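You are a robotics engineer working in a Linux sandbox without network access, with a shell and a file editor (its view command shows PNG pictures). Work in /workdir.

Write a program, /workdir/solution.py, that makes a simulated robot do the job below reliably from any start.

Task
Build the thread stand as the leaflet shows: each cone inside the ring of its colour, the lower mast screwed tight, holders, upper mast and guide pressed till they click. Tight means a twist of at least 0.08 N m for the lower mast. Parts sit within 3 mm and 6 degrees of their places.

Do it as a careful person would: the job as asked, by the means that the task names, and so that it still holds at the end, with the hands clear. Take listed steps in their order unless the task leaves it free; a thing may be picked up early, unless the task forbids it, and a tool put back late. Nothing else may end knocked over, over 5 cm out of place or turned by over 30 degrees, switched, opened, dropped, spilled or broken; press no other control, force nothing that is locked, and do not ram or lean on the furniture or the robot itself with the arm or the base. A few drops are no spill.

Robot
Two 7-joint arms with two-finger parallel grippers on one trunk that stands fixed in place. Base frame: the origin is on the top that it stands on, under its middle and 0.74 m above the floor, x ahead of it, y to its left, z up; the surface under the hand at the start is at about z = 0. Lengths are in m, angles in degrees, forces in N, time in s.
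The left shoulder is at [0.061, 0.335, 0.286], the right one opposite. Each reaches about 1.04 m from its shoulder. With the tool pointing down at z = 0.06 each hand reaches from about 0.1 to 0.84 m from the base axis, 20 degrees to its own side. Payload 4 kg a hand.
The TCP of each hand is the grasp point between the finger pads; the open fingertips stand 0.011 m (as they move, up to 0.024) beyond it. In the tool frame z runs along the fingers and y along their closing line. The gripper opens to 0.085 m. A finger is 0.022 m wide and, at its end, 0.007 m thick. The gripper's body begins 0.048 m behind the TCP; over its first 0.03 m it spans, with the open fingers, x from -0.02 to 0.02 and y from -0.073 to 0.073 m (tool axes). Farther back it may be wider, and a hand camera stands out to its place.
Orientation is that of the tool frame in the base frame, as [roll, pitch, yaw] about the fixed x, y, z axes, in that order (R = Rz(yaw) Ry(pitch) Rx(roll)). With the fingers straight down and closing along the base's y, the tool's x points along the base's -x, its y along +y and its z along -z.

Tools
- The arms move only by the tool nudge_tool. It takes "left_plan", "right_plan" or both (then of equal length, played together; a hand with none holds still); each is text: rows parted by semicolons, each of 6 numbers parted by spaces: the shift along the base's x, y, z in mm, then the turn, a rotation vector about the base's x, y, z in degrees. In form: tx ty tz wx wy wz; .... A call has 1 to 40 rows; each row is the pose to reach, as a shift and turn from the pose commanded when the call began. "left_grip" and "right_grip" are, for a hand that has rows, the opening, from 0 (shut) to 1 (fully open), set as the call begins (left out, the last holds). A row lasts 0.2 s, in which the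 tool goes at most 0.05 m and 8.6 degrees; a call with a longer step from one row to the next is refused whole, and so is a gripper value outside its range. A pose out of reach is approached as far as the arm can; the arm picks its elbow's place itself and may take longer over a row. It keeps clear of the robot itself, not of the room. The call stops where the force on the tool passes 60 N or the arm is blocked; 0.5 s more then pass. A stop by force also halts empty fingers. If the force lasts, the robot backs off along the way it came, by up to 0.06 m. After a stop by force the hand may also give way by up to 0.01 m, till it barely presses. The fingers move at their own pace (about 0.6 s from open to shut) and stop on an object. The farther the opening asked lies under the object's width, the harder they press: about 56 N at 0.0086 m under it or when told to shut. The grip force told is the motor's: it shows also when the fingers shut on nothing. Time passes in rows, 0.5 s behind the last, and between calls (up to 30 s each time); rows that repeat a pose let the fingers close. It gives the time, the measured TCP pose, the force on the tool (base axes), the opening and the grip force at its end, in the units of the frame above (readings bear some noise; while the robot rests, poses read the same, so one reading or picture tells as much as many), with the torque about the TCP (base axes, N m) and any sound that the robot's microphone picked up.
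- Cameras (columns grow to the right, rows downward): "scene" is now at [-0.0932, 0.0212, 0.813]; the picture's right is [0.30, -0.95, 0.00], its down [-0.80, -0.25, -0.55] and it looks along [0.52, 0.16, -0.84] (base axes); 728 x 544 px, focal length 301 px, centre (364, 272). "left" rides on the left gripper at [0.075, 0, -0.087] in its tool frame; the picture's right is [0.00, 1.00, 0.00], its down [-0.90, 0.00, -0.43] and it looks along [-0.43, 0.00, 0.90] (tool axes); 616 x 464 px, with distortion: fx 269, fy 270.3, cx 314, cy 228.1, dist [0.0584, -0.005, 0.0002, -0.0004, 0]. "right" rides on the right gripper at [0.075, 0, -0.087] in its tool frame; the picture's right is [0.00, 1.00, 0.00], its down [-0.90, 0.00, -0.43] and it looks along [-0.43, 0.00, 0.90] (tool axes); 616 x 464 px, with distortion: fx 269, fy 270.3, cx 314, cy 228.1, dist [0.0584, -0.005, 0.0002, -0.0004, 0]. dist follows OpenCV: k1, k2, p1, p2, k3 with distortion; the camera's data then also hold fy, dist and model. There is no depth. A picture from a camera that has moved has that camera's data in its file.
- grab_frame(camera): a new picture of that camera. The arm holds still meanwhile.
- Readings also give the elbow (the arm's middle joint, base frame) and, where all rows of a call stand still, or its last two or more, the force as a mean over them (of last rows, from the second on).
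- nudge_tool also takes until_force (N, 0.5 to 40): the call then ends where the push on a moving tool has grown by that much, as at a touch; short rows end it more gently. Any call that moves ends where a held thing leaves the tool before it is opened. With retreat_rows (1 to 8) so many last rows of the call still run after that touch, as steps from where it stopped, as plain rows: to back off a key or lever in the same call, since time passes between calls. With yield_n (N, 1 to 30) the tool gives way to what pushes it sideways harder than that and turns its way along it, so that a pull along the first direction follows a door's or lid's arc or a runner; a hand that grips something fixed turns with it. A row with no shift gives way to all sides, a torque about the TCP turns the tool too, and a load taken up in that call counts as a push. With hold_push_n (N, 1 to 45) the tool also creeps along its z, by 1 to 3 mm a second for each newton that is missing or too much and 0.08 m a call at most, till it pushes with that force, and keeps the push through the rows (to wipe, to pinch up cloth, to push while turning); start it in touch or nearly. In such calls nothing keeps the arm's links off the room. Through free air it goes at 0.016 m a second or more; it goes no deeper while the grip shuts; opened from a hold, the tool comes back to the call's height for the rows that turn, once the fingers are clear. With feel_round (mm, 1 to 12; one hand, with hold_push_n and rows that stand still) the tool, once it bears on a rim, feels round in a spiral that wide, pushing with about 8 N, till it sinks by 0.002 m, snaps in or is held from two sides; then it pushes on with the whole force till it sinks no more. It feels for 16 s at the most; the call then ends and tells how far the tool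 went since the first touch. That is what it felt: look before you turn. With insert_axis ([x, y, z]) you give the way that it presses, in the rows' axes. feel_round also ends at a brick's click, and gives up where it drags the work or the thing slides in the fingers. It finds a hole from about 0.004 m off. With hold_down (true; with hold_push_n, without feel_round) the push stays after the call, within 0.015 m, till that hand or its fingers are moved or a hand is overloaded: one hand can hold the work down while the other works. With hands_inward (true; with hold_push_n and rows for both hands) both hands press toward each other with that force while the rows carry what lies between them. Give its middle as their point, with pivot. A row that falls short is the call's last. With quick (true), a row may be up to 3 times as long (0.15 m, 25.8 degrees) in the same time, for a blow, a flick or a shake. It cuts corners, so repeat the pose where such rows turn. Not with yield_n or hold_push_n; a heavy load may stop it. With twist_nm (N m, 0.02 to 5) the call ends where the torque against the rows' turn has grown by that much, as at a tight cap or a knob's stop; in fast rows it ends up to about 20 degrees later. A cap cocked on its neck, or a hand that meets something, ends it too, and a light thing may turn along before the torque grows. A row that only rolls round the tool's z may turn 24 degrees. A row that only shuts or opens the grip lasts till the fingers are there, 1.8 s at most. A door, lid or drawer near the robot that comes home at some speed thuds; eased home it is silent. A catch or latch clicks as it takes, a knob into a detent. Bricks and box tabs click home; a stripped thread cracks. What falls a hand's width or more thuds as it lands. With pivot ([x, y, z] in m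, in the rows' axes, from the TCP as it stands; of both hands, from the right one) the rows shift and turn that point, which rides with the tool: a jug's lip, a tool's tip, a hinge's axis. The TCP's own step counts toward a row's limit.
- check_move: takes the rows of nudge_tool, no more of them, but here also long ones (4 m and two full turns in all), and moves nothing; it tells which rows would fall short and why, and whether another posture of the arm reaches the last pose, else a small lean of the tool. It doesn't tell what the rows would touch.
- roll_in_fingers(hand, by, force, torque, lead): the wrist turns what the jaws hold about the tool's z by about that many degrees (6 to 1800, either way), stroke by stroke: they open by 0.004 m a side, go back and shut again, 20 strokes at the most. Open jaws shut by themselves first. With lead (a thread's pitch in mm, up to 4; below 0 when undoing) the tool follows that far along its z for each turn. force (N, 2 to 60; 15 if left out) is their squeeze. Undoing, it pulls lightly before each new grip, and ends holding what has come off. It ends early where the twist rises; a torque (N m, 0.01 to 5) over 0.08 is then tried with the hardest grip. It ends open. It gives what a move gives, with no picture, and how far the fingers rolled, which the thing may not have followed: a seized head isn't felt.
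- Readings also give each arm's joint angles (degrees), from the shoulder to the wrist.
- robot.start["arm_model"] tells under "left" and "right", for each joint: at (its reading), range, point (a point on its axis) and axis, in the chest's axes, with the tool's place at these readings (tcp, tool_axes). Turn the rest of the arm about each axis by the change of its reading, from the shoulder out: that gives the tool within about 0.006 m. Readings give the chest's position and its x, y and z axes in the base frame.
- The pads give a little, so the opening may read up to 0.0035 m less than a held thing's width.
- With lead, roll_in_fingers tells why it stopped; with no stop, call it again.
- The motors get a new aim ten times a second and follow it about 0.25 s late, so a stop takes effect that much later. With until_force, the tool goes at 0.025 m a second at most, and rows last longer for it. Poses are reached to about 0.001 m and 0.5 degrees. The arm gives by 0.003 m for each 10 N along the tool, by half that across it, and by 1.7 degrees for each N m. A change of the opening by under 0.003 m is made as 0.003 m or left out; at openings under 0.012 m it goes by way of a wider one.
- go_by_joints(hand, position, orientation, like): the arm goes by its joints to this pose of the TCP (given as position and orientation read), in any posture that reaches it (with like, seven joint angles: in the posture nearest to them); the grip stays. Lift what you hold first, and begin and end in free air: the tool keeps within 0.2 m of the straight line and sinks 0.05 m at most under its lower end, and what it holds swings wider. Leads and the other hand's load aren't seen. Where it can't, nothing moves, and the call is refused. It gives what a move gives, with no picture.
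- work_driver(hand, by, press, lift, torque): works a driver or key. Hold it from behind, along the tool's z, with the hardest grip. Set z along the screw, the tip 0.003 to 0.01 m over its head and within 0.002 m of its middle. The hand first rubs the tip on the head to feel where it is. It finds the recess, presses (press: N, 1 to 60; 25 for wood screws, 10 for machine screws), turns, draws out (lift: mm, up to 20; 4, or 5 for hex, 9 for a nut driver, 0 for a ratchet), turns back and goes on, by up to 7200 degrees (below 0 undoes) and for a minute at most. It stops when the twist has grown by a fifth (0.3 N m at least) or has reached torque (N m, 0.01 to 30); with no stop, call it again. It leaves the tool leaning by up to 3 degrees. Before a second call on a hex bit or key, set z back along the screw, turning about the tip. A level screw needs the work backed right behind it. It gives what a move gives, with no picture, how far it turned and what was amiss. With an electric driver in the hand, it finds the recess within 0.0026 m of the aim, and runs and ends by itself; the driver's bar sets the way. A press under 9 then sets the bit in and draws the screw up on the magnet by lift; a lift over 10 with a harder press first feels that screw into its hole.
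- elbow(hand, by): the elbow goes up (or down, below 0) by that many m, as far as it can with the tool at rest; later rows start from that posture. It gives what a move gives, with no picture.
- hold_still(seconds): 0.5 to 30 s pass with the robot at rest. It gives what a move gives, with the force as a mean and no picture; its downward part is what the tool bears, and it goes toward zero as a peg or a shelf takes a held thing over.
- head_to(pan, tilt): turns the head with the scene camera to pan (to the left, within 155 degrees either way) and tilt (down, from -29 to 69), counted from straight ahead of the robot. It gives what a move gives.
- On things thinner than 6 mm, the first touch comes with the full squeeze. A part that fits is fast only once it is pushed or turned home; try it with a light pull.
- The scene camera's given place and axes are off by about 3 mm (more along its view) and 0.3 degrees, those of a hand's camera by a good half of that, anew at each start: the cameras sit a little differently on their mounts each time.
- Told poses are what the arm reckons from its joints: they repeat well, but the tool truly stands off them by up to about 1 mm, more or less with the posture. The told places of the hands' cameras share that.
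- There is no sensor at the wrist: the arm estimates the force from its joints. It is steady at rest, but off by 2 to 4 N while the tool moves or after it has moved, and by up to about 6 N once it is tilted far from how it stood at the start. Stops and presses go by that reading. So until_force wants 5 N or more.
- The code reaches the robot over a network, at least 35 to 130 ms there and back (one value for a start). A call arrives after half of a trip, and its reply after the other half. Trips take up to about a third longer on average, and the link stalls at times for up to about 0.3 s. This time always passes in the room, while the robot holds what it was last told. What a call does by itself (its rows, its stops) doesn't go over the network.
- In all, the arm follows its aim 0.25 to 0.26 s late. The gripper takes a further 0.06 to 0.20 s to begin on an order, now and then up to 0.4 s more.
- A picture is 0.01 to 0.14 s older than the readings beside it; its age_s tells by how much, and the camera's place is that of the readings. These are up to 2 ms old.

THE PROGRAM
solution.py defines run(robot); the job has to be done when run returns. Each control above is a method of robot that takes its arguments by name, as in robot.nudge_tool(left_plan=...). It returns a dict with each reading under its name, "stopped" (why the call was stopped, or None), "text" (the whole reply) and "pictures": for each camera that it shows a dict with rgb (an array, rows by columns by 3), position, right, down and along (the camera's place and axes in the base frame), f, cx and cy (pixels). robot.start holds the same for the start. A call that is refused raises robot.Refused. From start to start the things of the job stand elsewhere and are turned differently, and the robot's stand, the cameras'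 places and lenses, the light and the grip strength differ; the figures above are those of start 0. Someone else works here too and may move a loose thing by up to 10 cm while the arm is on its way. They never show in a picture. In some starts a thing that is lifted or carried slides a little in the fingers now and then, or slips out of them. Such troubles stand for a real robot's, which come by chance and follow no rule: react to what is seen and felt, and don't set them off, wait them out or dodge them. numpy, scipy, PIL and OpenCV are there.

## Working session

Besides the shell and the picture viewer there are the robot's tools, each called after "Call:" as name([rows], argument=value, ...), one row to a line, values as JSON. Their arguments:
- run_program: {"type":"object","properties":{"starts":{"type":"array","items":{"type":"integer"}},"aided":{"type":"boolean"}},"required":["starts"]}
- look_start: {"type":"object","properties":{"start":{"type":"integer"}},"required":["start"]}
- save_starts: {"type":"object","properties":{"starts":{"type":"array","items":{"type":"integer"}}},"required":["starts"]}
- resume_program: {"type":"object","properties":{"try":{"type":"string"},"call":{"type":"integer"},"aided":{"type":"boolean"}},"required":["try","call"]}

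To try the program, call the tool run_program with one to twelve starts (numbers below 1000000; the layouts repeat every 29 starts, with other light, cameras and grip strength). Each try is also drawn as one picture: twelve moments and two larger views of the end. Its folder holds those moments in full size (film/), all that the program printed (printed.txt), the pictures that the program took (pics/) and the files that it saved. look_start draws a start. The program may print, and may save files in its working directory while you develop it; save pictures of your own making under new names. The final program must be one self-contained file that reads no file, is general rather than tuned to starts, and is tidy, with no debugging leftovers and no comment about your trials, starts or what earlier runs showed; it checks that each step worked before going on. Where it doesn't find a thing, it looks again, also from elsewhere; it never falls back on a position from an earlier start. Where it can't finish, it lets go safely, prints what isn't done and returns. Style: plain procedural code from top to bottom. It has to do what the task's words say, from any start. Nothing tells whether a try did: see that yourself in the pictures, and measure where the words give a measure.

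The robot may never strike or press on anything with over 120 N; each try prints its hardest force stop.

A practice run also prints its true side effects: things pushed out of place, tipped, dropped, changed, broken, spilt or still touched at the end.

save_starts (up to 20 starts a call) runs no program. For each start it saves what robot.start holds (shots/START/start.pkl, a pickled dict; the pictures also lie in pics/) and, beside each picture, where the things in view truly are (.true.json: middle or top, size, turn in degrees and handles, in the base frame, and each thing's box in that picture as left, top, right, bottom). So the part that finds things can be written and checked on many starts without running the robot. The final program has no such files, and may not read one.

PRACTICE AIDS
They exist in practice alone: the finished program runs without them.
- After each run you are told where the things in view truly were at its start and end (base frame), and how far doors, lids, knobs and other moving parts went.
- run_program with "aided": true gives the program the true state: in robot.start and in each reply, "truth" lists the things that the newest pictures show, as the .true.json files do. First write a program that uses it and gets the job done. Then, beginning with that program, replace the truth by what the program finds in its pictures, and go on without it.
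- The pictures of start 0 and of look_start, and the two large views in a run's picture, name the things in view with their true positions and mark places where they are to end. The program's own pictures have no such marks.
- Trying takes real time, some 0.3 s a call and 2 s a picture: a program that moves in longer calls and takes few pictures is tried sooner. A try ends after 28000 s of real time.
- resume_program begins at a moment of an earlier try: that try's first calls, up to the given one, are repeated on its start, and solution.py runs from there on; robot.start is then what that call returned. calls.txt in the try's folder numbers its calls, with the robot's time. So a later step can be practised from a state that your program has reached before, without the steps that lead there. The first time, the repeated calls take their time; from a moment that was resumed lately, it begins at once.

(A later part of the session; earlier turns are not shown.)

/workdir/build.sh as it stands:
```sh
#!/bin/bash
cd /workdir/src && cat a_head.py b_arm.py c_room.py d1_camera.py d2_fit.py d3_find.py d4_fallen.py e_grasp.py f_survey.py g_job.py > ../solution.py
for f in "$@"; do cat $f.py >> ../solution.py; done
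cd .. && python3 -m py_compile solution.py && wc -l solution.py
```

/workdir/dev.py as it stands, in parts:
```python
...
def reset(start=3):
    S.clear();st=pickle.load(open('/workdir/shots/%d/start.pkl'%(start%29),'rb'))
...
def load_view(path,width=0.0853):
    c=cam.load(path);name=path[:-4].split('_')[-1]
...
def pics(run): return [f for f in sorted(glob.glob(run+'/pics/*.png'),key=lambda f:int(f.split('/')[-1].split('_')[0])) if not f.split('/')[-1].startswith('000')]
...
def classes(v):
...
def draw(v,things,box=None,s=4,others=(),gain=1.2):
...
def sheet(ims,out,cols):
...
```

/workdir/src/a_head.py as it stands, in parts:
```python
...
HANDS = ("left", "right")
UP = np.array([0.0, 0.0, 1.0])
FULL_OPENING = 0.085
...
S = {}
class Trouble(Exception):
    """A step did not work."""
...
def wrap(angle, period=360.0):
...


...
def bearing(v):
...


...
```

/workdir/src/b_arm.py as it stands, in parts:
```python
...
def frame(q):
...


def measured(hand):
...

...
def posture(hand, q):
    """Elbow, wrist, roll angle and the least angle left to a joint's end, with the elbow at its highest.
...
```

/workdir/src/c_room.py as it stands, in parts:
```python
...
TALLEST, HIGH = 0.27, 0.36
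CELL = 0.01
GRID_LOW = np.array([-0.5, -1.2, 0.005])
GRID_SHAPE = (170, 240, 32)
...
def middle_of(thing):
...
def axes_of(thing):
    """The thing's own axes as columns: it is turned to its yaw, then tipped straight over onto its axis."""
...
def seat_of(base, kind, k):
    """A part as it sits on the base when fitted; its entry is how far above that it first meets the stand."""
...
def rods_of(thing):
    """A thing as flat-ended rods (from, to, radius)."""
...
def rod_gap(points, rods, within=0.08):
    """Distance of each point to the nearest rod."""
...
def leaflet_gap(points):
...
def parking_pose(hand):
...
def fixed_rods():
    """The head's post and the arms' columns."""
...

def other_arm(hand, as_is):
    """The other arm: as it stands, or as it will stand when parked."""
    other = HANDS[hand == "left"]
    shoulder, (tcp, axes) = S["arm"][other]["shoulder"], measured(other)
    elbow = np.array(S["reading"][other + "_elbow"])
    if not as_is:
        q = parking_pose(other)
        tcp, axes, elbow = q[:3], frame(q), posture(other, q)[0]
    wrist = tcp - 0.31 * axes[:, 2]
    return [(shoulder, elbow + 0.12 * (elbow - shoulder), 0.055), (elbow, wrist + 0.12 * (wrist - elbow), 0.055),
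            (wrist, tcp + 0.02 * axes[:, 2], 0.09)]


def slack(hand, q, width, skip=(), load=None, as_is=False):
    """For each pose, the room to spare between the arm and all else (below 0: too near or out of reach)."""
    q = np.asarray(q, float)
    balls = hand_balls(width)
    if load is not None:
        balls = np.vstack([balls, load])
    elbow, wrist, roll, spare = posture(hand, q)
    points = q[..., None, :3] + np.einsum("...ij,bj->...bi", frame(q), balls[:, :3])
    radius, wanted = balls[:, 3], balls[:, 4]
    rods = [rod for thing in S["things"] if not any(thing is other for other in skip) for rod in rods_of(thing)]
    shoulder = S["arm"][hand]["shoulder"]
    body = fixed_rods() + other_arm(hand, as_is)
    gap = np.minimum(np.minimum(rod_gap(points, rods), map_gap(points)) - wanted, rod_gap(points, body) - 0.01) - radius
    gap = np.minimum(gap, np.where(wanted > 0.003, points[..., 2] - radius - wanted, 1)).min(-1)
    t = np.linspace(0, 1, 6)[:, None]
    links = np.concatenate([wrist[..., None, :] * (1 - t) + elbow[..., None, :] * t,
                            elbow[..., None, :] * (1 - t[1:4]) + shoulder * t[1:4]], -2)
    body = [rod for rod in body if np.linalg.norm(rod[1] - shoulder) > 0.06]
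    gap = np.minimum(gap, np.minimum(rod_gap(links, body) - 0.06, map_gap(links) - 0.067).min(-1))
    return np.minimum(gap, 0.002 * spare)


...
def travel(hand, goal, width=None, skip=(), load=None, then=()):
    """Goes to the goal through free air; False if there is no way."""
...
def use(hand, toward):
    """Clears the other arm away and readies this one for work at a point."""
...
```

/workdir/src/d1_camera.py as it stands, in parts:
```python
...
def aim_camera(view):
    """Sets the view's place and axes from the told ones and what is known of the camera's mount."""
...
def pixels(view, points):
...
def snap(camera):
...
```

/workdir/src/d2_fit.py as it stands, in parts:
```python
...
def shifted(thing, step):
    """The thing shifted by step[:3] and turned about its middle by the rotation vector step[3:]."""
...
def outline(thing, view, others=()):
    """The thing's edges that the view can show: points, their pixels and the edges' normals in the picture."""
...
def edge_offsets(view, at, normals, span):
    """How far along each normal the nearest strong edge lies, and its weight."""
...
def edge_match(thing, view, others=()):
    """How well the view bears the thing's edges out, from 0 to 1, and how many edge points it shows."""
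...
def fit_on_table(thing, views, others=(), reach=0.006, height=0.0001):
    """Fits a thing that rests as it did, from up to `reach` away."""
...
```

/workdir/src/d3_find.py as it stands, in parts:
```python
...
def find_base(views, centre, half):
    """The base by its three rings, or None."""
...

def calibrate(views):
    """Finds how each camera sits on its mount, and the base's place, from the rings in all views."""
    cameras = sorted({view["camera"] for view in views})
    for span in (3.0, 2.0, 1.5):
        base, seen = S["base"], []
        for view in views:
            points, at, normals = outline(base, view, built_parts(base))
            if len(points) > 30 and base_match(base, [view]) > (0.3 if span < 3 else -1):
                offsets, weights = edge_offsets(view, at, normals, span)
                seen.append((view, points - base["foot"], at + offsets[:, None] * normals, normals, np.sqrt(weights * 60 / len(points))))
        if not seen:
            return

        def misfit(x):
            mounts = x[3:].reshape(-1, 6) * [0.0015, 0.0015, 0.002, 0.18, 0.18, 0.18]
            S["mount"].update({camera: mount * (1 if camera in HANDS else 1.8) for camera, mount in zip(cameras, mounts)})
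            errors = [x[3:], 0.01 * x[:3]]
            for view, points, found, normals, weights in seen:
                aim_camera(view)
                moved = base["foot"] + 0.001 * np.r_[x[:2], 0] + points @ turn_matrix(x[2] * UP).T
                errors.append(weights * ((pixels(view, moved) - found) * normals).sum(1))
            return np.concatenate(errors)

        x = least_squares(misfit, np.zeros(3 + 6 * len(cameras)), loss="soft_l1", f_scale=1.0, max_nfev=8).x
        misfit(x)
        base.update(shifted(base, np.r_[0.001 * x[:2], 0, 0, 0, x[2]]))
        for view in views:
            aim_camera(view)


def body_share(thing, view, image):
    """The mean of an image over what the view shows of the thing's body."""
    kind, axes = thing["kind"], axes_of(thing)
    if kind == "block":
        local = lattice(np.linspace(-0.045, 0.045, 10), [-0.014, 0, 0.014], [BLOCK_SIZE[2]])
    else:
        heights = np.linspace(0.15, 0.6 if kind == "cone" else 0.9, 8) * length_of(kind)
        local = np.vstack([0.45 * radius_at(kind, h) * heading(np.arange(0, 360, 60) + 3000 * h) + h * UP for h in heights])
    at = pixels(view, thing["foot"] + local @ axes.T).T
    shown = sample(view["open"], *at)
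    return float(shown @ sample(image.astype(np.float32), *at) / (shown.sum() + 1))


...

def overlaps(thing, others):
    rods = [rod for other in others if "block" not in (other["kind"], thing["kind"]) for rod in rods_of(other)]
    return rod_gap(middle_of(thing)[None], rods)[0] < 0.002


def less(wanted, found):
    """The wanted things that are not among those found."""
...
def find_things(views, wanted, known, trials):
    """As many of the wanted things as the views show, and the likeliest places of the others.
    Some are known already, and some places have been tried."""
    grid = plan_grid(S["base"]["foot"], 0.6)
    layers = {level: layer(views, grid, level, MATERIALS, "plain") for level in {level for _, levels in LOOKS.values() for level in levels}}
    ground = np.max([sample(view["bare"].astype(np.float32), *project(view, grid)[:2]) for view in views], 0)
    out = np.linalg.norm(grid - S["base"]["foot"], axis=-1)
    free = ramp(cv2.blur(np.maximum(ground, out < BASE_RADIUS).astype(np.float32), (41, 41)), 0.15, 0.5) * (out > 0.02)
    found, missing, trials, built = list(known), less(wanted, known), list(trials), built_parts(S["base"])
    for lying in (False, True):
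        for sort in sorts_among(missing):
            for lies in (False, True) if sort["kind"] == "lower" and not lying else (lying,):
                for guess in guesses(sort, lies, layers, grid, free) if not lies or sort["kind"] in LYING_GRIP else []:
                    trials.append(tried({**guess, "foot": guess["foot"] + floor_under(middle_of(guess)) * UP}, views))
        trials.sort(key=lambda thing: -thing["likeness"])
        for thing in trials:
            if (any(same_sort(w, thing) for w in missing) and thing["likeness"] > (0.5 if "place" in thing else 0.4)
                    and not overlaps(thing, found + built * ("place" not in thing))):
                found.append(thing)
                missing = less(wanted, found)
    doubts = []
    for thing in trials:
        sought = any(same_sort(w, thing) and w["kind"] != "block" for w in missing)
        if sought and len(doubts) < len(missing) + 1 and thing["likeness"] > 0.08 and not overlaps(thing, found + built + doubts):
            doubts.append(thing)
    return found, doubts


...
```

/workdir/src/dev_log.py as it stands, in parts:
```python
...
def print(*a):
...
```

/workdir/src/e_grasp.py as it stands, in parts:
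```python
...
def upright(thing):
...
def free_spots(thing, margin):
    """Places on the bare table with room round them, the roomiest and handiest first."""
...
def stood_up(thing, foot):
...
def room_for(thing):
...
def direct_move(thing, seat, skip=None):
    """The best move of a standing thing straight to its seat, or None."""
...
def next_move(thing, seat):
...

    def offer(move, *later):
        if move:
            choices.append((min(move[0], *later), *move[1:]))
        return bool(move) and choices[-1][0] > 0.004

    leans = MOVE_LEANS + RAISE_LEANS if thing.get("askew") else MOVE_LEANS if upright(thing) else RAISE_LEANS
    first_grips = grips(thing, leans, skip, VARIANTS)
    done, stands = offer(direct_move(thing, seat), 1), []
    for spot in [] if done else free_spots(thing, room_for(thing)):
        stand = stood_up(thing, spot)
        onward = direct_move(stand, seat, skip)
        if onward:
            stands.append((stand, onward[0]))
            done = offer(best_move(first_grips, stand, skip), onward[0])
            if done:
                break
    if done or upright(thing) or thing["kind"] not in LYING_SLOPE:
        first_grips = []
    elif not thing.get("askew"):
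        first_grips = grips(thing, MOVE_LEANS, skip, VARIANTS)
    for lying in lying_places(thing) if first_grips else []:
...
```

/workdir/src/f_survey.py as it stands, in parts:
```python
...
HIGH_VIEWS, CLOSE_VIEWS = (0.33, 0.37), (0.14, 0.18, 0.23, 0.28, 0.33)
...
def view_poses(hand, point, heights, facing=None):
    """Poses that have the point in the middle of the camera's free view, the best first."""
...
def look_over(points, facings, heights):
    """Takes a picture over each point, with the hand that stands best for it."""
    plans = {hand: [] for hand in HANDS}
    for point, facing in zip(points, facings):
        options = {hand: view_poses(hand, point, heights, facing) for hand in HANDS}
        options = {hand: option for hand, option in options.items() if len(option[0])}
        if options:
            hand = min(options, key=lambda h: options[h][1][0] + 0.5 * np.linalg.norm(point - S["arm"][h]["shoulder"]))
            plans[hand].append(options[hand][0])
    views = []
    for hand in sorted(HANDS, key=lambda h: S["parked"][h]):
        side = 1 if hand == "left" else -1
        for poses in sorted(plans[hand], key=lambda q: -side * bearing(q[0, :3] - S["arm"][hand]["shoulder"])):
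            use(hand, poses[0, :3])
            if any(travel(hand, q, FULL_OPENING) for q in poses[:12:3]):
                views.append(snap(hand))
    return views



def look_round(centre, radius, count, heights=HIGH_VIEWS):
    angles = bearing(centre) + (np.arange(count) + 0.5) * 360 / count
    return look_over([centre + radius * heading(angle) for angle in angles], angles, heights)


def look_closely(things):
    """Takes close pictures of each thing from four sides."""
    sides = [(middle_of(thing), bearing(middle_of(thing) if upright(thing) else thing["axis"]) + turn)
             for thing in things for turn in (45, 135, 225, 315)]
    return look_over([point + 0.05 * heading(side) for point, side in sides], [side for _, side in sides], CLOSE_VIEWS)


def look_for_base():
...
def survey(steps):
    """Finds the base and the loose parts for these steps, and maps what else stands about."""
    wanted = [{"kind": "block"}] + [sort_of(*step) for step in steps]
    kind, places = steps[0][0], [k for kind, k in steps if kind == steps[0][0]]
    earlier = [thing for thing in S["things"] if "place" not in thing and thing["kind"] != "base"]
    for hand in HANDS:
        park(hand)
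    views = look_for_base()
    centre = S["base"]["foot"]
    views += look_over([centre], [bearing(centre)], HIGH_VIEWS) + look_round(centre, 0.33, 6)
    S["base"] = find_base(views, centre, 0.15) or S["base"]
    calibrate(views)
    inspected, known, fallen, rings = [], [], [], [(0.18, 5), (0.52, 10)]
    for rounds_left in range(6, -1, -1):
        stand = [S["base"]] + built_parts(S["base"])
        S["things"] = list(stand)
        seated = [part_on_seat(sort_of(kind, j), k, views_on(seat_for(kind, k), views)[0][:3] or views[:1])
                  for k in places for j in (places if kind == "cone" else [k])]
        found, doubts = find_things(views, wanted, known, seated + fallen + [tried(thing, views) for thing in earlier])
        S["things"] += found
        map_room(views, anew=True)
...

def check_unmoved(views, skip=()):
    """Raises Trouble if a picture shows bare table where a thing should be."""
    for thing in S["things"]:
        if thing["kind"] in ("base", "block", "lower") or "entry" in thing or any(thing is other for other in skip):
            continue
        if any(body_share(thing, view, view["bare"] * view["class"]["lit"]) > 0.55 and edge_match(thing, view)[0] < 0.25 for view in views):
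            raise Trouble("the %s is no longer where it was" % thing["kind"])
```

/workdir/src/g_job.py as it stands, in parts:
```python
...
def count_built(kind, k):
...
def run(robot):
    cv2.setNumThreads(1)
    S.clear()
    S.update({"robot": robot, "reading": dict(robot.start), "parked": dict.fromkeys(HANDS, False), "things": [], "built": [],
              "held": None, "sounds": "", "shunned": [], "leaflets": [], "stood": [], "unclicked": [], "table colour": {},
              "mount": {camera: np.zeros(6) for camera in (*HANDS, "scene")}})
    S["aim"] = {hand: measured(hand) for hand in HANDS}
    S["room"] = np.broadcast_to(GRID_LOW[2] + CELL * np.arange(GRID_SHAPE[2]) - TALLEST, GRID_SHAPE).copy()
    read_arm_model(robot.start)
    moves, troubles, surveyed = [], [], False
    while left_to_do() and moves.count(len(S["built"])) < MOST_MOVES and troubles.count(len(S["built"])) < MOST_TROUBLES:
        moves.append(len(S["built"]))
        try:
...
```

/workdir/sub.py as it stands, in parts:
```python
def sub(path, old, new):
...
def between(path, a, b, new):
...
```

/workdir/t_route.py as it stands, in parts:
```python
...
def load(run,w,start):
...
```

```bash
cd /workdir && cat sub.py && cat > q.py <<'E'
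from sub import *
between('d3_find','def calibrate(views):','def body_share','''def calibrate(views):
    """Finds how each camera sits on its mount, and the base's place, from the rings in all views.
    Each view may also stand a little off its told place."""
    base, cameras, seen = S["base"], list(S["mount"]), []
    for view in views:
        fitted = fit_on_table(base, [view], reach=0.012)
        points, at, normals = outline(fitted, view)
        if len(points) > 50 and edge_match(fitted, view)[0] > 0.6:
            offsets, weights = edge_offsets(view, at, normals, 1.5)
            seen.append((view, (points - fitted["foot"]) @ axes_of(fitted), at + offsets[:, None] * normals, normals,
                         np.sqrt(weights * 200 / len(points))))

    def misfit(x):
        mounts = x[3:21].reshape(3, 6) * [0.0012, 0.0012, 0.002, 0.15, 0.15, 0.15]
        S["mount"].update({camera: mount * (1 if camera in HANDS else 1.8) for camera, mount in zip(cameras, mounts)})
        moved, errors = shifted(base, np.r_[0.001 * x[:2], 0, 0, 0, x[2]]), [0.01 * x[:3], x[3:]]
        for (view, points, found, normals, weights), off in zip(seen, 0.0005 * x[21:].reshape(-1, 3)):
            aim_camera(view)
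            errors.append(weights * ((pixels(view, moved["foot"] + off + points @ axes_of(moved).T) - found) * normals).sum(1))
        return np.concatenate(errors)

    x = least_squares(misfit, np.zeros(21 + 3 * len(seen)), loss="soft_l1", f_scale=2.0, max_nfev=15).x
    misfit(x)
    base.update(shifted(base, np.r_[0.001 * x[:2], 0, 0, 0, x[2]]))
    for view in views:
        aim_camera(view)


''')
sub('d3_find','''def overlaps(thing, others):
    rods = [rod for other in others if "block" not in (other["kind"], thing["kind"]) for rod in rods_of(other)]
    return rod_gap(middle_of(thing)[None], rods)[0] < 0.002
''','''def overlaps(thing, others):
    """Whether a thing would be inside another part, or stand sunk in the block."""
    parts, block = ([rod for other in others if (other["kind"] == "block") == which for rod in rods_of(other)] for which in (False, True))
    return thing["kind"] != "block" and (rod_gap(middle_of(thing)[None], parts)[0] < 0.002
                                         or upright(thing) and rod_gap(thing["foot"][None] + 0.006 * UP, block)[0] < -0.005)
''')
sub('d3_find','''trials.sort(key=lambda thing: -thing["likeness"])
        for thing in trials:''','''trials.sort(key=lambda thing: (thing["kind"] != "block", -thing["likeness"]))
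        for thing in trials:''')
between('c_room','def other_arm(hand, as_is):','def slack','''def arm_rods(hand, as_is=True):
    """An arm as it stands, or as it will stand when parked."""
    shoulder, (tcp, axes) = S["arm"][hand]["shoulder"], measured(hand)
    elbow = np.array(S["reading"][hand + "_elbow"])
    if not as_is:
        q = parking_pose(hand)
        tcp, axes, elbow = q[:3], frame(q), posture(hand, q)[0]
    wrist = tcp - 0.31 * axes[:, 2]
    return [(shoulder, elbow + 0.12 * (elbow - shoulder), 0.055), (elbow, wrist + 0.12 * (wrist - elbow), 0.055),
            (wrist, tcp + 0.02 * axes[:, 2], 0.09)]


''')
sub('c_room','other_arm(hand, as_is)','arm_rods(HANDS[hand == "left"], as_is)')
between('f_survey','def check_unmoved','@@@END','''def in_plain_sight(thing, view):
    """Whether the view's line of sight to a thing passes clear of the leaflets and the arms."""
    sight = view["position"] + np.linspace(0.1, 1, 40)[:, None] * (middle_of(thing) - view["position"])
    rods = [rod for hand in HANDS if hand != view["camera"] for rod in arm_rods(hand)] + fixed_rods()[:2]
    return min(rod_gap(sight, rods).min() - 0.02, leaflet_gap(sight).min()) > 0


def check_unmoved(views, skip=()):
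    """Raises Trouble if a picture shows bare table where a thing should be; once for each place."""
    for thing in S["things"]:
        doubted = any(np.linalg.norm(thing["foot"] - point) < 0.005 for point in S["doubted"])
        if doubted or thing["kind"] in ("base", "block", "lower") or "entry" in thing or any(thing is other for other in skip):
            continue
        for view in views:
            bare = body_share(thing, view, view["bare"] * view["class"]["lit"])
            if bare > 0.55 and edge_match(thing, view)[0] < 0.25 and in_plain_sight(thing, view):
                S["doubted"].append(thing["foot"])
                raise Trouble("the %s is no longer where it was" % thing["kind"])
''') if False else None
s=open('src/f_survey.py').read();s=s[:s.index('def check_unmoved')]+'''def in_plain_sight(thing, view):
    """Whether the view's line of sight to a thing passes clear of the leaflets and the arms."""
    sight = view["position"] + np.linspace(0.1, 1, 40)[:, None] * (middle_of(thing) - view["position"])
    rods = [rod for hand in HANDS if hand != view["camera"] for rod in arm_rods(hand)] + fixed_rods()[:2]
    return min(rod_gap(sight, rods).min() - 0.02, leaflet_gap(sight).min()) > 0


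def check_unmoved(views, skip=()):
    """Raises Trouble if a picture shows bare table where a thing should be; once for each place."""
    for thing in S["things"]:
        doubted = any(np.linalg.norm(thing["foot"] - point) < 0.005 for point in S["doubted"])
        if doubted or thing["kind"] in ("base", "block", "lower") or "entry" in thing or any(thing is other for other in skip):
            continue
        for view in views:
            bare = body_share(thing, view, view["bare"] * view["class"]["lit"])
            if bare > 0.55 and edge_match(thing, view)[0] < 0.25 and in_plain_sight(thing, view):
                S["doubted"].append(thing["foot"])
                raise Trouble("the %s is no longer where it was" % thing["kind"])
''';open('src/f_survey.py','w').write(s)
sub('g_job','"shunned": [], "leaflets": [],','"shunned": [], "doubted": [], "leaflets": [],')
sub('f_survey','''    return views



def look_round''','''    return views


def look_both_ways(point):
    """Each hand that reaches over the point takes two pictures of it, half a turn apart."""
    views = []
    for hand in sorted(HANDS, key=lambda h: S["parked"][h]):
        poses, cost = view_poses(hand, point, HIGH_VIEWS)
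        if len(poses):
            use(hand, point)
            pairs = cost[:, None] + cost - abs(wrap(poses[:, None, 3] - poses[:, 3])) / 20
            views += [snap(hand) for k in np.unravel_index(pairs.argmin(), pairs.shape) if travel(hand, poses[k], FULL_OPENING)]
    return views


def look_round''')
sub('f_survey','''    views += look_over([centre], [bearing(centre)], HIGH_VIEWS) + look_round(centre, 0.33, 6)
    S["base"] = find_base(views, centre, 0.15) or S["base"]
    calibrate(views)
''','''    views += (look_over([centre], [bearing(centre)], HIGH_VIEWS) if S["stood"] else look_both_ways(centre)) + look_round(centre, 0.33, 6)
    S["base"] = find_base(views, centre, 0.15) or S["base"]
    if not S["stood"]:
        calibrate(views)
''')
sub('e_grasp','''    done, stands = offer(direct_move(thing, seat), 1), []
    for spot in [] if done else free_spots(thing, room_for(thing)):
        stand = stood_up(thing, spot)
        onward = direct_move(stand, seat, skip)
        if onward:
''','''    direct, stands = direct_move(thing, seat), []
    done = offer(direct, 1)
    for spot in [] if done else free_spots(thing, room_for(thing)):
        stand = stood_up(thing, spot)
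        onward = direct_move(stand, seat, skip)
        if onward and (not direct or onward[0] > direct[0] + 0.0015):
''')
E
python3 q.py && ./build.sh dev_log && cat > q.py <<'E'
from t_route import *
run='022_start25'
for w,(a,b) in ((1,(0,40)),(2,(97,125))):
    load(run,w,25);S['mount']={c:np.zeros(6) for c in S['mount']}
    fs=[f for f in pics('runs/'+run) if a<int(f.split('/')[-1].split('_')[0])<b]
    vs=[load_view(f) for f in fs];S['base']=find_base(vs,S['base']['foot'],0.15);t0=time.time();calibrate(vs)
    print(S['base']['foot'],S['base']['yaw'],*[(S['mount'][c]*[1e3,1e3,1e3,1,1,1]).round(2) for c in S['mount']],time.time()-t0)
for n in range(29):
    reset(n);S['room']=np.broadcast_to(GRID_LOW[2] + CELL * np.arange(GRID_SHAPE[2]) - TALLEST, GRID_SHAPE).copy()
    tr=json.load(open(glob.glob('shots/%d/pics/*scene.true.json'%n)[0]));tr=tr['things'] if isinstance(tr,dict) else tr
    c=[t for t in tr if 'stand base' in t['name']][0];c=np.r_[(c.get('centre') or c.get('middle'))[:2],0];o=[]
    for hand in HANDS:
        poses,cost=view_poses(hand,c,HIGH_VIEWS)
        if len(poses):
            pairs = cost[:, None] + cost - abs(wrap(poses[:, None, 3] - poses[:, 3])) / 20
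            o.append([poses[k][3:5].astype(int).tolist() for k in np.unravel_index(pairs.argmin(), pairs.shape)])
        else: o.append(None)
    print(n,c[:2],o)
E
python3 q.py
```

```text
def sub(path, old, new):
    path='/workdir/src/'+path+'.py'
    s=open(path).read(); assert s.count(old)==1,(path,s.count(old),old); open(path,'w').write(s.replace(old,new))
def between(path, a, b, new):
    path='/workdir/src/'+path+'.py'
    s=open(path).read(); i=s.index(a); j=s.index(b,i+1) if b else len(s); open(path,'w').write(s[:i]+new+s[j:])
2247 solution.py
[0.4246 0.2651 0.    ] 60.450113762853704 [ 1.82 -0.66 -1.14 -0.14 -0.22  0.2 ] [-1.67  1.01 -0.57  0.11  0.2  -0.02] [ 0.35  1.23 -0.44  0.37 -0.12 -0.01] 0.5996770858764648
[0.4249 0.2645 0.    ] 60.452162228123456 [ 1.6  -0.51 -1.   -0.13 -0.27  0.17] [-1.22  0.98 -0.14  0.1   0.15 -0.03] [ 0.44  1.2  -0.37  0.36 -0.15 -0.01] 0.42343902587890625
0 [0.4   0.131] [[[300, -12], [120, -12]], [[135, -12], [315, -12]]]
1 [0.401 0.105] [[[300, -12], [120, -12]], [[345, -12], [165, -12]]]
2 [0.397 0.27 ] [[[315, -12], [135, -12]], [[90, -12], [270, 8]]]
3 [ 0.283 -0.137] [[[345, -12], [165, -12]], [[75, -12], [255, -12]]]
4 [ 0.316 -0.148] [[[0, -12], [180, -12]], [[0, -12], [180, -12]]]
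5 [0.375 0.293] [[[30, -12], [210, -12]], [[45, -12], [225, 8]]]
6 [ 0.327 -0.097] [[[345, -12], [165, -12]], [[75, -12], [255, -12]]]
7 [ 0.282 -0.036] [[[330, -12], [150, -12]], [[90, -12], [270, -12]]]
8 [0.389 0.247] [[[15, -12], [195, -12]], [[0, -12], [180, 8]]]
9 [0.4  0.15] [[[0, -12], [180, -12]], [[135, -12], [315, -12]]]
10 [ 0.324 -0.143] [[[240, -12], [60, -12]], [[0, -12], [180, -12]]]
11 [ 0.302 -0.133] [[[240, -12], [60, -12]], [[75, -12], [255, -12]]]
12 [0.427 0.222] [[[315, -12], [135, -12]], [[120, -12], [300, 8]]]
13 [ 0.214 -0.018] [[[330, -12], [150, -12]], [[30, -12], [210, -12]]]
14 [ 0.306 -0.059] [[[330, -12], [150, -12]], [[75, -12], [255, -12]]]
15 [0.401 0.246] [[[15, -12], [195, -12]], [[120, -12], [300, 8]]]
16 [ 0.328 -0.141] [[[240, -12], [60, -12]], [[0, -12], [180, -12]]]
17 [0.211 0.   ] [[[330, -12], [150, -12]], [[30, -12], [210, -12]]]
18 [0.219 0.048] [[[270, -12], [90, -12]], [[30, -12], [210, -12]]]
19 [0.35 0.1 ] [[[285, -12], [105, -12]], [[105, -12], [285, -12]]]
20 [0.4  0.15] [[[0, -12], [180, -12]], [[135, -12], [315, -12]]]
21 [0.4  0.15] [[[0, -12], [180, -12]], [[135, -12], [315, -12]]]
22 [0.397 0.194] [[[15, -12], [195, -12]], [[330, -12], [150, -2]]]
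23 [ 0.322 -0.054] [[[330, -12], [150, -12]], [[75, -12], [255, -12]]]
24 [0.3  0.45] [[[60, -12], [240, -12]], [[90, -22], [270, 18]]]
25 [0.426 0.265] [[[315, -12], [135, -12]], [[30, -12], [210, 8]]]
26 [0.345 0.126] [[[0, -12], [180, -12]], [[0, -12], [180, -12]]]
27 [ 0.325 -0.09 ] [[[345, -12], [165, -12]], [[15, -12], [195, -12]]]
28 [ 0.3  -0.15] [[[240, -12], [60, -12]], [[0, -12], [180, -12]]]
```

Call:
run_program(starts=[22,24,27,28,7], aided=true)

```text
start 22: the program ran to its end; ended at 863 s after 408 calls; force stops 0; side effects: none; picture: runs/023_start22/film.png
truly, at the start (base frame, m): thread stand base middle [0.397, 0.194, 0.034], turned -180.0 degrees; cone cup middle [0.566, 0.232, 0.006], turned -177.0 degrees; red thread cone middle [0.008, 0.169, 0.051], turned -160.0 degrees; cone cup middle [0.587, 0.085, 0.006], turned -172.0 degrees; blue thread cone middle [0.219, 0.216, 0.05], turned 43.0 degrees; cone cup middle [0.722, 0.185, 0.006], turned 82.0 degrees; yellow thread cone middle [0.09, 0.224, 0.05], turned 2.0 degrees; cone holder middle [0.667, 0.084, 0.02], turned -77.0 degrees; cone holder middle [0.683, 0.014, 0.02], turned 68.0 degrees; cone holder middle [0.511, 0.425, 0.02], turned -156.0 degrees; lower mast middle [0.338, 0.066, 0.01], turned -71.0 degrees; upper mast middle [0.188, 0.065, 0.055], turned -159.0 degrees; thread guide middle [0.843, 0.155, 0.011], turned -171.0 degrees; thread stand leaflet middle [0.286, -0.103, 0.133], turned 178.0 degrees; peg block middle [0.214, 0.075, 0.011], turned -159.0 degrees; new comb middle [0.405, -0.324, 0.016], turned 0.0 degrees
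truly, at the end (base frame, m): thread stand base middle [0.397, 0.194, 0.034], turned 180.0 degrees; cone cup middle [0.45, 0.164, 0.022], turned -157.0 degrees; red thread cone middle [0.397, 0.256, 0.07], turned 113.0 degrees; cone cup middle [0.346, 0.165, 0.022], turned -152.0 degrees; blue thread cone middle [0.346, 0.165, 0.07], turned 34.0 degrees; cone cup middle [0.398, 0.255, 0.022], turned 32.0 degrees; yellow thread cone middle [0.45, 0.164, 0.07], turned 22.0 degrees; cone holder middle [0.449, 0.164, 0.04], turned -10.0 degrees; cone holder middle [0.397, 0.254, 0.04], turned -69.0 degrees; lower mast middle [0.397, 0.194, 0.066], turned -83.0 degrees; upper mast middle [0.397, 0.194, 0.144], turned -167.0 degrees; thread guide middle [0.398, 0.209, 0.187], turned 180.0 degrees; motor middle [-0.115, -0.31, 0.018], turned 0.0 degrees; receiver middle [-0.058, -0.305, 0.009], turned 0.0 degrees
863 The stand is built.

start 24: the program ran to its end; ended at 877 s after 494 calls; force stops 0; side effects: none; picture: runs/023_start24/film.png
truly, at the start (base frame, m): thread stand base middle [0.3, 0.45, 0.034], turned -90.0 degrees; cone cup middle [0.088, 0.485, 0.006], turned -98.0 degrees; red thread cone middle [0.274, 0.234, 0.05], turned 98.0 degrees; cone cup middle [0.326, 0.637, 0.006], turned 104.0 degrees; blue thread cone middle [0.1, 0.219, 0.05], turned -28.0 degrees; cone cup middle [0.415, 0.638, 0.006], turned -8.0 degrees; yellow thread cone middle [0.171, 0.09, 0.05], turned -74.0 degrees; cone holder middle [0.177, 0.656, 0.02], turned -174.0 degrees; cone holder middle [0.364, 0.752, 0.02], turned -74.0 degrees; cone holder middle [0.328, 0.849, 0.02], turned 123.0 degrees; lower mast middle [0.404, 0.209, 0.01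], turned 131.0 degrees; upper mast middle [0.343, 0.194, 0.055], turned -92.0 degrees; thread guide middle [0.172, 0.886, 0.011], turned 55.0 degrees; main shaft middle [0.628, -0.02, 0.06], turned 90.0 degrees; peg block middle [0.344, 0.222, 0.011], turned -92.0 degrees; upper rotor middle [0.565, -0.125, 0.007], turned 90.0 degrees
truly, at the end (base frame, m): thread stand base middle [0.3, 0.45, 0.034], turned -90.0 degrees; cone cup middle [0.24, 0.449, 0.022], turned -57.0 degrees; red thread cone middle [0.241, 0.45, 0.07], turned 148.0 degrees; cone cup middle [0.331, 0.398, 0.022], turned 34.0 degrees; blue thread cone middle [0.331, 0.397, 0.07], turned 32.0 degrees; cone cup middle [0.33, 0.501, 0.022], turned -28.0 degrees; yellow thread cone middle [0.33, 0.502, 0.07], turned 26.0 degrees; cone holder middle [0.33, 0.502, 0.04], turned 150.0 degrees; lower mast middle [0.3, 0.45, 0.066], turned -17.0 degrees; upper mast middle [0.3, 0.45, 0.144], turned -32.0 degrees; thread guide middle [0.307, 0.437, 0.187], turned 30.0 degrees
454 Trouble: the cup is not to be seen on its seat
877 The stand is built.

start 27: the program ran to its end; ended at 1015 s after 484 calls; force stops 0; side effects: none; picture: runs/023_start27/film.png
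truly, at the start (base frame, m): thread stand base middle [0.325, -0.09, 0.034], turned -91.0 degrees; cone cup middle [0.109, -0.016, 0.006], turned -118.0 degrees; red thread cone middle [0.202, -0.488, 0.05], turned 69.0 degrees; cone cup middle [0.318, 0.1, 0.006], turned -111.0 degrees; blue thread cone middle [0.24, -0.26, 0.05], turned -55.0 degrees; cone cup middle [0.427, 0.124, 0.006], turned -48.0 degrees; yellow thread cone middle [0.191, -0.347, 0.05], turned 32.0 degrees; cone holder middle [0.18, 0.194, 0.02], turned -51.0 degrees; cone holder middle [0.299, 0.199, 0.02], turned -164.0 degrees; cone holder middle [0.216, 0.06, 0.02], turned -123.0 degrees; lower mast middle [0.375, -0.371, 0.018], turned -155.0 degrees; upper mast middle [0.355, -0.34, 0.055], turned -75.0 degrees; thread guide middle [0.3, 0.335, 0.011], turned 122.0 degrees; thread stand leaflet middle [0.595, -0.241, 0.133], turned -97.0 degrees; music box leaflet middle [0.586, 0.265, 0.133], turned 90.0 degrees; peg block middle [0.348, -0.313, 0.011], turned -75.0 degrees
truly, at the end (base frame, m): thread stand base middle [0.325, -0.09, 0.034], turned -91.0 degrees; cone cup middle [0.356, -0.038, 0.022], turned -78.0 degrees; red thread cone middle [0.266, -0.089, 0.07], turned 149.0 degrees; cone cup middle [0.266, -0.089, 0.022], turned -140.0 degrees; blue thread cone middle [0.353, -0.142, 0.07], turned -46.0 degrees; cone cup middle [0.355, -0.142, 0.022], turned -41.0 degrees; yellow thread cone middle [0.357, -0.039, 0.07], turned -88.0 degrees; cone holder middle [0.355, -0.142, 0.04], turned -17.0 degrees; lower mast middle [0.325, -0.09, 0.066], turned 70.0 degrees; upper mast middle [0.325, -0.09, 0.144], turned 14.0 degrees; thread guide middle [0.333, -0.077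, 0.187], turned 149.0 degrees; small yellow t-shirt middle [0.176, -0.74, 0.034], its own corners (two of the hem, then the upper outer ends) [[0.08, -0.775, 0.007], [0.17, -0.781, 0.003], [0.245, -0.811, 0.002], [0.143, -0.645, 0.002]], the middle of its top edge [0.277, -0.703, 0.01], 23% lying open
473 Trouble: the cup is no longer where it was
1015 The stand is built.

start 28: the program ran to its end; ended at 941 s after 435 calls; force stops 0; side effects: none; picture: runs/023_start28/film.png
truly, at the start (base frame, m): thread stand base middle [0.3, -0.15, 0.034], turned -90.0 degrees; cone cup middle [0.305, 0.151, 0.006], turned -174.0 degrees; red thread cone middle [0.274, -0.349, 0.05], turned 37.0 degrees; cone cup middle [0.248, 0.007, 0.006], turned -83.0 degrees; blue thread cone middle [0.175, -0.35, 0.05], turned -91.0 degrees; cone cup middle [0.437, 0.074, 0.006], turned 1.0 degrees; yellow thread cone middle [0.147, -0.534, 0.05], turned 148.0 degrees; cone holder middle [0.322, 0.248, 0.02], turned -171.0 degrees; cone holder middle [0.106, 0.02, 0.02], turned 136.0 degrees; cone holder middle [0.391, 0.181, 0.02], turned -103.0 degrees; lower mast middle [0.427, -0.011, 0.01], turned 60.0 degrees; upper mast middle [0.397, -0.354, 0.055], turned -76.0 degrees; thread guide middle [0.196, 0.292, 0.011], turned 67.0 degrees; thread stand leaflet middle [0.594, -0.309, 0.133], turned -88.0 degrees; music box leaflet middle [0.586, 0.215, 0.133], turned 90.0 degrees; peg block middle [0.39, -0.326, 0.011], turned -76.0 degrees
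truly, at the end (base frame, m): thread stand base middle [0.216, -0.191, 0.034], turned -89.0 degrees; cone cup middle [0.156, -0.193, 0.022], turned -164.0 degrees; red thread cone middle [0.156, -0.194, 0.07], turned 57.0 degrees; cone cup middle [0.244, -0.139, 0.022], turned -103.0 degrees; blue thread cone middle [0.246, -0.244, 0.07], turned 169.0 degrees; cone cup middle [0.247, -0.243, 0.022], turned 31.0 degrees; yellow thread cone middle [0.243, -0.139, 0.07], turned -90.0 degrees; lower mast middle [0.216, -0.191, 0.066], turned 145.0 degrees; upper mast middle [0.216, -0.191, 0.144], turned -38.0 degrees; thread guide middle [0.224, -0.179, 0.187], turned 149.0 degrees; small yellow t-shirt middle [0.176, -0.79, 0.034], its own corners (two of the hem, then the upper outer ends) [[0.08, -0.825, 0.007], [0.17, -0.831, 0.003], [0.245, -0.861, 0.002], [0.143, -0.695, 0.002]], the middle of its top edge [0.277, -0.753, 0.01], 23% lying open
209 Trouble: the base is no longer where it was
941 The stand is built.

start 7: the program ran to its end; ended at 1042 s after 506 calls; force stops 0; side effects: none; picture: runs/023_start7/film.png
truly, at the start (base frame, m): thread stand base middle [0.282, -0.036, 0.034], turned 84.0 degrees; cone cup middle [0.175, 0.14, 0.006], turned -82.0 degrees; red thread cone middle [0.309, -0.215, 0.05], turned 18.0 degrees; cone cup middle [0.321, 0.243, 0.006], turned 125.0 degrees; blue thread cone middle [0.178, -0.234, 0.05], turned 71.0 degrees; cone cup middle [0.311, 0.141, 0.006], turned 145.0 degrees; yellow thread cone middle [0.192, -0.35, 0.05], turned -5.0 degrees; cone holder middle [0.212, 0.354, 0.02], turned -5.0 degrees; cone holder middle [0.05, 0.174, 0.02], turned -171.0 degrees; cone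 holder middle [0.403, 0.21, 0.02], turned 83.0 degrees; lower mast middle [0.467, 0.133, 0.01], turned -9.0 degrees; upper mast middle [0.396, -0.249, 0.055], turned -80.0 degrees; thread guide middle [0.375, 0.428, 0.011], turned -74.0 degrees; music box leaflet middle [0.586, 0.315, 0.133], turned 90.0 degrees; thread stand leaflet middle [0.587, -0.203, 0.133], turned -77.0 degrees; peg block middle [0.391, -0.222, 0.011], turned -80.0 degrees
truly, at the end (base frame, m): thread stand base middle [0.282, -0.036, 0.034], turned 83.0 degrees; cone cup middle [0.246, -0.083, 0.022], turned -142.0 degrees; red thread cone middle [0.343, -0.043, 0.07], turned 33.0 degrees; cone cup middle [0.342, -0.042, 0.022], turned 34.0 degrees; blue thread cone middle [0.259, 0.019, 0.07], turned 80.0 degrees; cone cup middle [0.259, 0.019, 0.022], turned 154.0 degrees; yellow thread cone middle [0.247, -0.085, 0.07], turned -125.0 degrees; cone holder middle [0.342, -0.042, 0.04], turned -41.0 degrees; cone holder middle [0.247, -0.084, 0.04], turned 30.0 degrees; lower mast middle [0.282, -0.036, 0.066], turned -162.0 degrees; upper mast middle [0.282, -0.036, 0.144], turned -80.0 degrees; thread guide middle [0.275, -0.023, 0.187], turned -151.0 degrees; small yellow t-shirt middle [0.176, -0.69, 0.034], its own corners (two of the hem, then the upper outer ends) [[0.08, -0.725, 0.007], [0.17, -0.731, 0.003], [0.245, -0.761, 0.002], [0.143, -0.595, 0.002]], the middle of its top edge [0.277, -0.653, 0.01], 23% lying open
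240 Trouble: the lower is not between the fingers
1042 The stand is built.
```

```bash
cd /workdir; grep -B9 -A7 "PRINT Trouble" runs/023_start24/log.txt | cut -c1-230; echo; grep -B6 -A8 "PRINT Trouble" runs/023_start7/log.txt | cut -c1-230; echo; grep -B3 -A3 "PRINT Trouble" runs/023_start2[78]/log.txt | cut -c20-230; echo; grep -h "  stand" runs/023_*/log.txt | sed 's/.*e\[//; s/\].*//' | python3 -c "
import sys,numpy as np
a=np.array([[float(x) for x in l.split()] for l in sys.stdin if len(l.split())==2]);r=np.hypot(*a.T);print(len(r),np.percentile(r,[50,90,99,100]))"; grep -h "SURVEY" runs/023_*/log.txt | cut -c1-60
```

```text
 429 #180 PLAN cup 0 left [121 542 23](70 9 0) seat 
 435 #184   locate cup True 0.69 d[0.1 0.1 0.0] e[0.5 0.1 0.1]
 437 #186   locate cup True 0.67 d[-0.1 -0.2 0.2] e[0.4 -0.2 0.3]
 442 #190   hold 0.68 w57.9 F23 d[0.0 0.0] 0.0 e[0.4 0.0 0.5]
 444 #193   hold 0.66 w57.9 F24 d[0.0 0.0] 0.0 e[-0.4 0.1 -0.2]
 444 #193   stand True 0.97 d[0.1 0.1] 0.0 e[0.2 -0.3] y0
 451 #195   sink -0.3 off [-0.3 0.2] lean 8.7
 454 #198   stand True 0.94 d[-0.0 -0.1] -0.0 e[0.2 -0.4] y0
 454 #198   SEATED cup 0 0.17 h0.7 t0 True truth e[0.2 -0.4 0.5]
 454 #198 PRINT Trouble: the cup is not to be seen on its seat
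 498 #228   SEATED cup 0 0.30 h5.9 t0 False truth e[0.0 0.1 -0.0]
 575 #293   close looks [('upper', 0.45, '[343 195 12]'), ('guide', 0.44, '[160 895 -0]'), ('spot', 0, '[235 470 20]'), ('spot', 0, '[475 688 20]'), ('cup', 0.13, '[-47 -47 0]')] 20
 575 #293   SEATED cup 0 0.63 h4.0 t0 False truth e[0.0 0.1 -0.0]
 575 #293 SURVEY cpu 75 MB 757 10 of 10 leaflets 2 []
 575 #293 PLAN cup 0 left [242 451 40](10 9 0) seat 
 613 #297   locate cup True 0.61 d[1.5 -1.0 -2.2] e[1.8 -0.6 1.8]
 615 #299   locate cup True 0.54 d[-0.4 0.1 -0.3] e[1.4 -0.5 1.5]

 203 #89   hold 0.11 w15.0 F38 d[0.0 0.0] 0.0 e[-0.7 0.2 1.8] tilt 0/1
 211 #94   locate lower True 0.68 d[-1.3 2.1 -0.0] e[-0.8 1.4 -0.7]
 211 #94 PLAN lower 0 left [419 92 84](300 0 0) seat 
 232 #102   locate lower True 0.61 d[0.9 -1.5 -0.0] e[0.1 -0.1 -0.7]
 234 #104   locate lower True 0.66 d[-0.2 -0.4 0.0] e[-0.0 -0.4 -0.7]
 238 #107    * nudge_tool stopped in row 6 (left hand): the held thing left the tool; the commanded pose is now the measured one  
 240 #107 PRINT Trouble: the lower is not between the fingers
 364 #178   close looks [('spot', 0, '[397 75 20]'), ('spot', 0, '[477 262 20]'), ('lower', 0.2, '[49 161 0]')] 12
 364 #178 SURVEY cpu 50 MB 623 13 of 13 leaflets 2 [('lower', 0.52, '[414 89 13]', 'lying')]
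 364 #178 PLAN lower 0 right [377 58 27](40 10 0) [420 41 12]lying cpu 5
 413 #186   locate lower True 0.44 d[0.7 -2.1 -0.2] e[-0.1 2.0 -8.7] tilt 93/81
 415 #188   locate lower True 0.36 d[0.1 -0.0 0.2] e[-0.2 2.3 -8.6] tilt 93/81
 421 #192   hold 0.27 w14.3 F35 d[0.0 0.0] 0.0 e[0.8 0.6 -8.9] tilt 93/81
 425 #195   hold 0.21 w14.3 F35 d[0.0 0.0] 0.0 e[-0.1 -0.4 -9.4] tilt 93/81
 434 #200   locate lower True 0.55 d[-0.3 3.8 -0.2] e[-0.0 1.5 -0.6] tilt 93/93

g.txt- 462 #175 PLAN cup 2 right [426 124 21](60 0 0) seat 
g.txt- 470 #179   locate cup True 0.86 d[0.0 0.7 0.1] e[-0.7 1.0 0.2]
g.txt- 472 #181   locate cup False 0.03 d[0.0 0.0 0.0] e[-15.7 94.0 0.2]
g.txt: 473 #182 PRINT Trouble: the cup is no longer where it was
g.txt- 533 #213   SEATED cup 1 0.09 h-0.8 t0 True truth e[88.3 -52.6 -0.0]
g.txt- 567 #229   close looks [('cup', 0.76, '[442 32 -0]')] 4
g.txt- 567 #229   SEATED cup 1 0.09 h-0.8 t0 True truth e[88.3 -52.6 -0.0]

g.txt- 206 #95   hold 0.63 w14.8 F48 d[0.0 0.0] 0.0 e[0.4 0.4 0.3] tilt 0/1
g.txt- 209 #98   hold 0.43 w14.8 F48 d[0.0 0.0] 0.0 e[0.9 0.0 -1.0]
g.txt- 209 #98   stand False 0.05 d[0.0 0.0] 0.0 e[83.7 41.2] y-1
g.txt: 209 #98 PRINT Trouble: the base is no longer where it was
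g.txt- 211 #101   hold 0.55 w14.8 F49 d[0.0 0.0] 0.0 e[0.0 0.6 0.2]
g.txt- 220 #106   locate lower True 0.63 d[0.1 0.1 -0.0] e[0.7 1.1 -0.7]
g.txt- 273 #137   SEATED lower 0 0.12 h4.2 t0 False truth e[66.6 -109.9 15.4]

125 [ 0.90553851  1.81075882  2.4122545  93.29056758]
 152 #78 SURVEY cpu 45 MB 606 13 of 13 leaflets 2 [('lower',
 119 #62 SURVEY cpu 29 MB 539 13 of 13 leaflets 2 [('lower',
 575 #293 SURVEY cpu 75 MB 757 10 of 10 leaflets 2 []
 159 #88 SURVEY cpu 51 MB 661 13 of 13 leaflets 2 [('block',
 567 #229 SURVEY cpu 22 MB 661 11 of 11 leaflets 2 []
 153 #67 SURVEY cpu 29 MB 538 13 of 13 leaflets 2 [('lower',
 319 #151 SURVEY cpu 28 MB 538 13 of 13 leaflets 2 [('holder
 137 #58 SURVEY cpu 29 MB 532 13 of 13 leaflets 2 [('lower',
 364 #178 SURVEY cpu 50 MB 623 13 of 13 leaflets 2 [('lower'
```

```bash
cd /workdir && cat src/dev_drop.py; grep -n "grab_frame" runs/023_start24/calls.txt | sed -n '1,200p' | awk -F: '$1>195 && $1<200'; ls runs/023_start24/pics | grep png | sort -n | awk -F_ '$1>195 && $1<235' | tr '\n' ' '
```

```text
MOST_TROUBLES=4
_D={'rng':np.random.default_rng(int(time.time()*1e3)%2**31),'carry':False,'dropped':[]}
_carry,_follow=carry,follow
def carry(hand,goal):
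    kind=S['held']['kind']
    _D['carry']=('entry' in goal) and kind in DROP_KINDS and len(S['built']) not in _D['dropped'] and _D['rng'].random()<0.75
    try: return _carry(hand,goal)
    finally: _D['carry']=False
def follow(hand,points,width=None,step=0.04,**o):
    if not _D['carry']: return _follow(hand,points,width,step,**o)
    _D['carry']=False;_D['dropped'].append(len(S['built']))
    here=pose_of(hand);here[3]=points[0][3]+wrap(here[3]-points[0][3])
    path=subdivide([here]+list(points),step,7.4)[1:]
    n=max(1,int(len(path)*_D['rng'].uniform(0.3,0.95)))
    _follow(hand,list(path[:n]));held=S['held'];f=held_thing(*measured(hand))['foot']
    nudge(hand,np.vstack([path[n:n+3],path[[min(n+2,len(path)-1)]*3]]),held['width']+0.008)
    command('hold_still',seconds=2);set_opening(hand,held['width']-SQUEEZE[held['kind']])
    log('DROP',held['kind'],_mm(f),'from base %.0f'%(1000*np.linalg.norm((f-S['base']['foot'])[:2])))
    _D['last']=held['thing']
    return {'stopped':'dropped on purpose'}
DROP_KINDS=('lower','cup','holder','cone','upper','guide')
_seen={}
_snap=snap
def snap(camera):
    v=_snap(camera)
    for x in _T['truth']:
        if 'size' in x: _seen[x.get('id',x['name'])]=x
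    _D.setdefault('truths',[]).append((_T['pics'],[x for x in _T['truth'] if 'size' in x],S['reading'].get(camera+'_gripper_width')))
    return v
_sv=survey
def survey(steps):
    k=len(_D.get('truths',[]));_sv(steps)
    allt=[x for _,l,_ in _D['truths'][k:] for x in l if any(n in x['name'] for n in _NAMES.values()) and 'base' not in x['name'] and 'block' not in x['name']]
    uniq=[]
    for x in allt[::-1]:
        if not any(x['name']==y['name'] and np.linalg.norm(np.array(x['centre'])-y['centre'])<0.004 for y in uniq): uniq.append(x)
    missed=[]
    for x in uniq:
        c=np.array(x['centre'])
        if 'guide' in x['name'] and x['tilt']<5: c=c-0.015*heading(x['yaw']-90)
        m=[t for t in S['things'] if _NAMES[t['kind']] in x['name'] and np.linalg.norm(middle_of(t)-c)<(0.02 if 'guide' in x['name'] else 0.006) and abs(np.degrees(np.arccos(np.clip(t['axis'][2],-1,1)))-x['tilt'])<10]
        if x['tilt']>3 and 'lower' not in x['name'] or not m:
            log('   TRUTH',x['name'],_mm(x['centre']),'tilt %.0f'%x['tilt'],'from base %.0f'%(1000*np.linalg.norm((c-S['base']['foot'])[:2])),'found' if m else 'MISSED')
        if not m: missed.append({'kind':'patch','foot':c,'axis':UP})
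    if missed and not _D.get('extra',0)>=len(S['built'])+1:
        _D['extra']=len(S['built'])+1;look_closely(missed[:2])
    pickle.dump(_D['truths'],open('truths.pkl','wb'));log('   pics',_D['truths'][k][0],_D['truths'][-1][0],'world',_T['w'])
198:198 454.3 s grab_frame
199_left.png 202_left.png 207_left.png 211_left.png 212_scene.png 214_left.png 218_left.png 221_left.png 226_left.png 231_scene.png 
```

```bash
cd /workdir && cat > q.py <<'E'
from t_route import *
load('023_start24',1,24)
for k in (('lower',0),('cup',1),('cup',2)): count_built(*k)
ims=[]
for f in ('221_left','226_left'):
    v=load_view('runs/023_start24/pics/%s.png'%f,0.071);seat=seat_of(S['base'],'cup',0)
    print(f,edge_match(seat,v),body_share(seat,v,v['class']['dark']),body_share(seat,v,v['class']['grey']))
    ims+=[draw(v,[seat],s=2),cv2.resize(classes(v),(616,464))]
sheet(ims,'tmp/a.png',4)
E
python3 q.py
```

```text
221_left (0.09625255616717947, 501) 0.11758670955896378 0.9598607420921326
226_left (0.5011723220270011, 527) 0.0010900325141847134 0.29368194937705994
```

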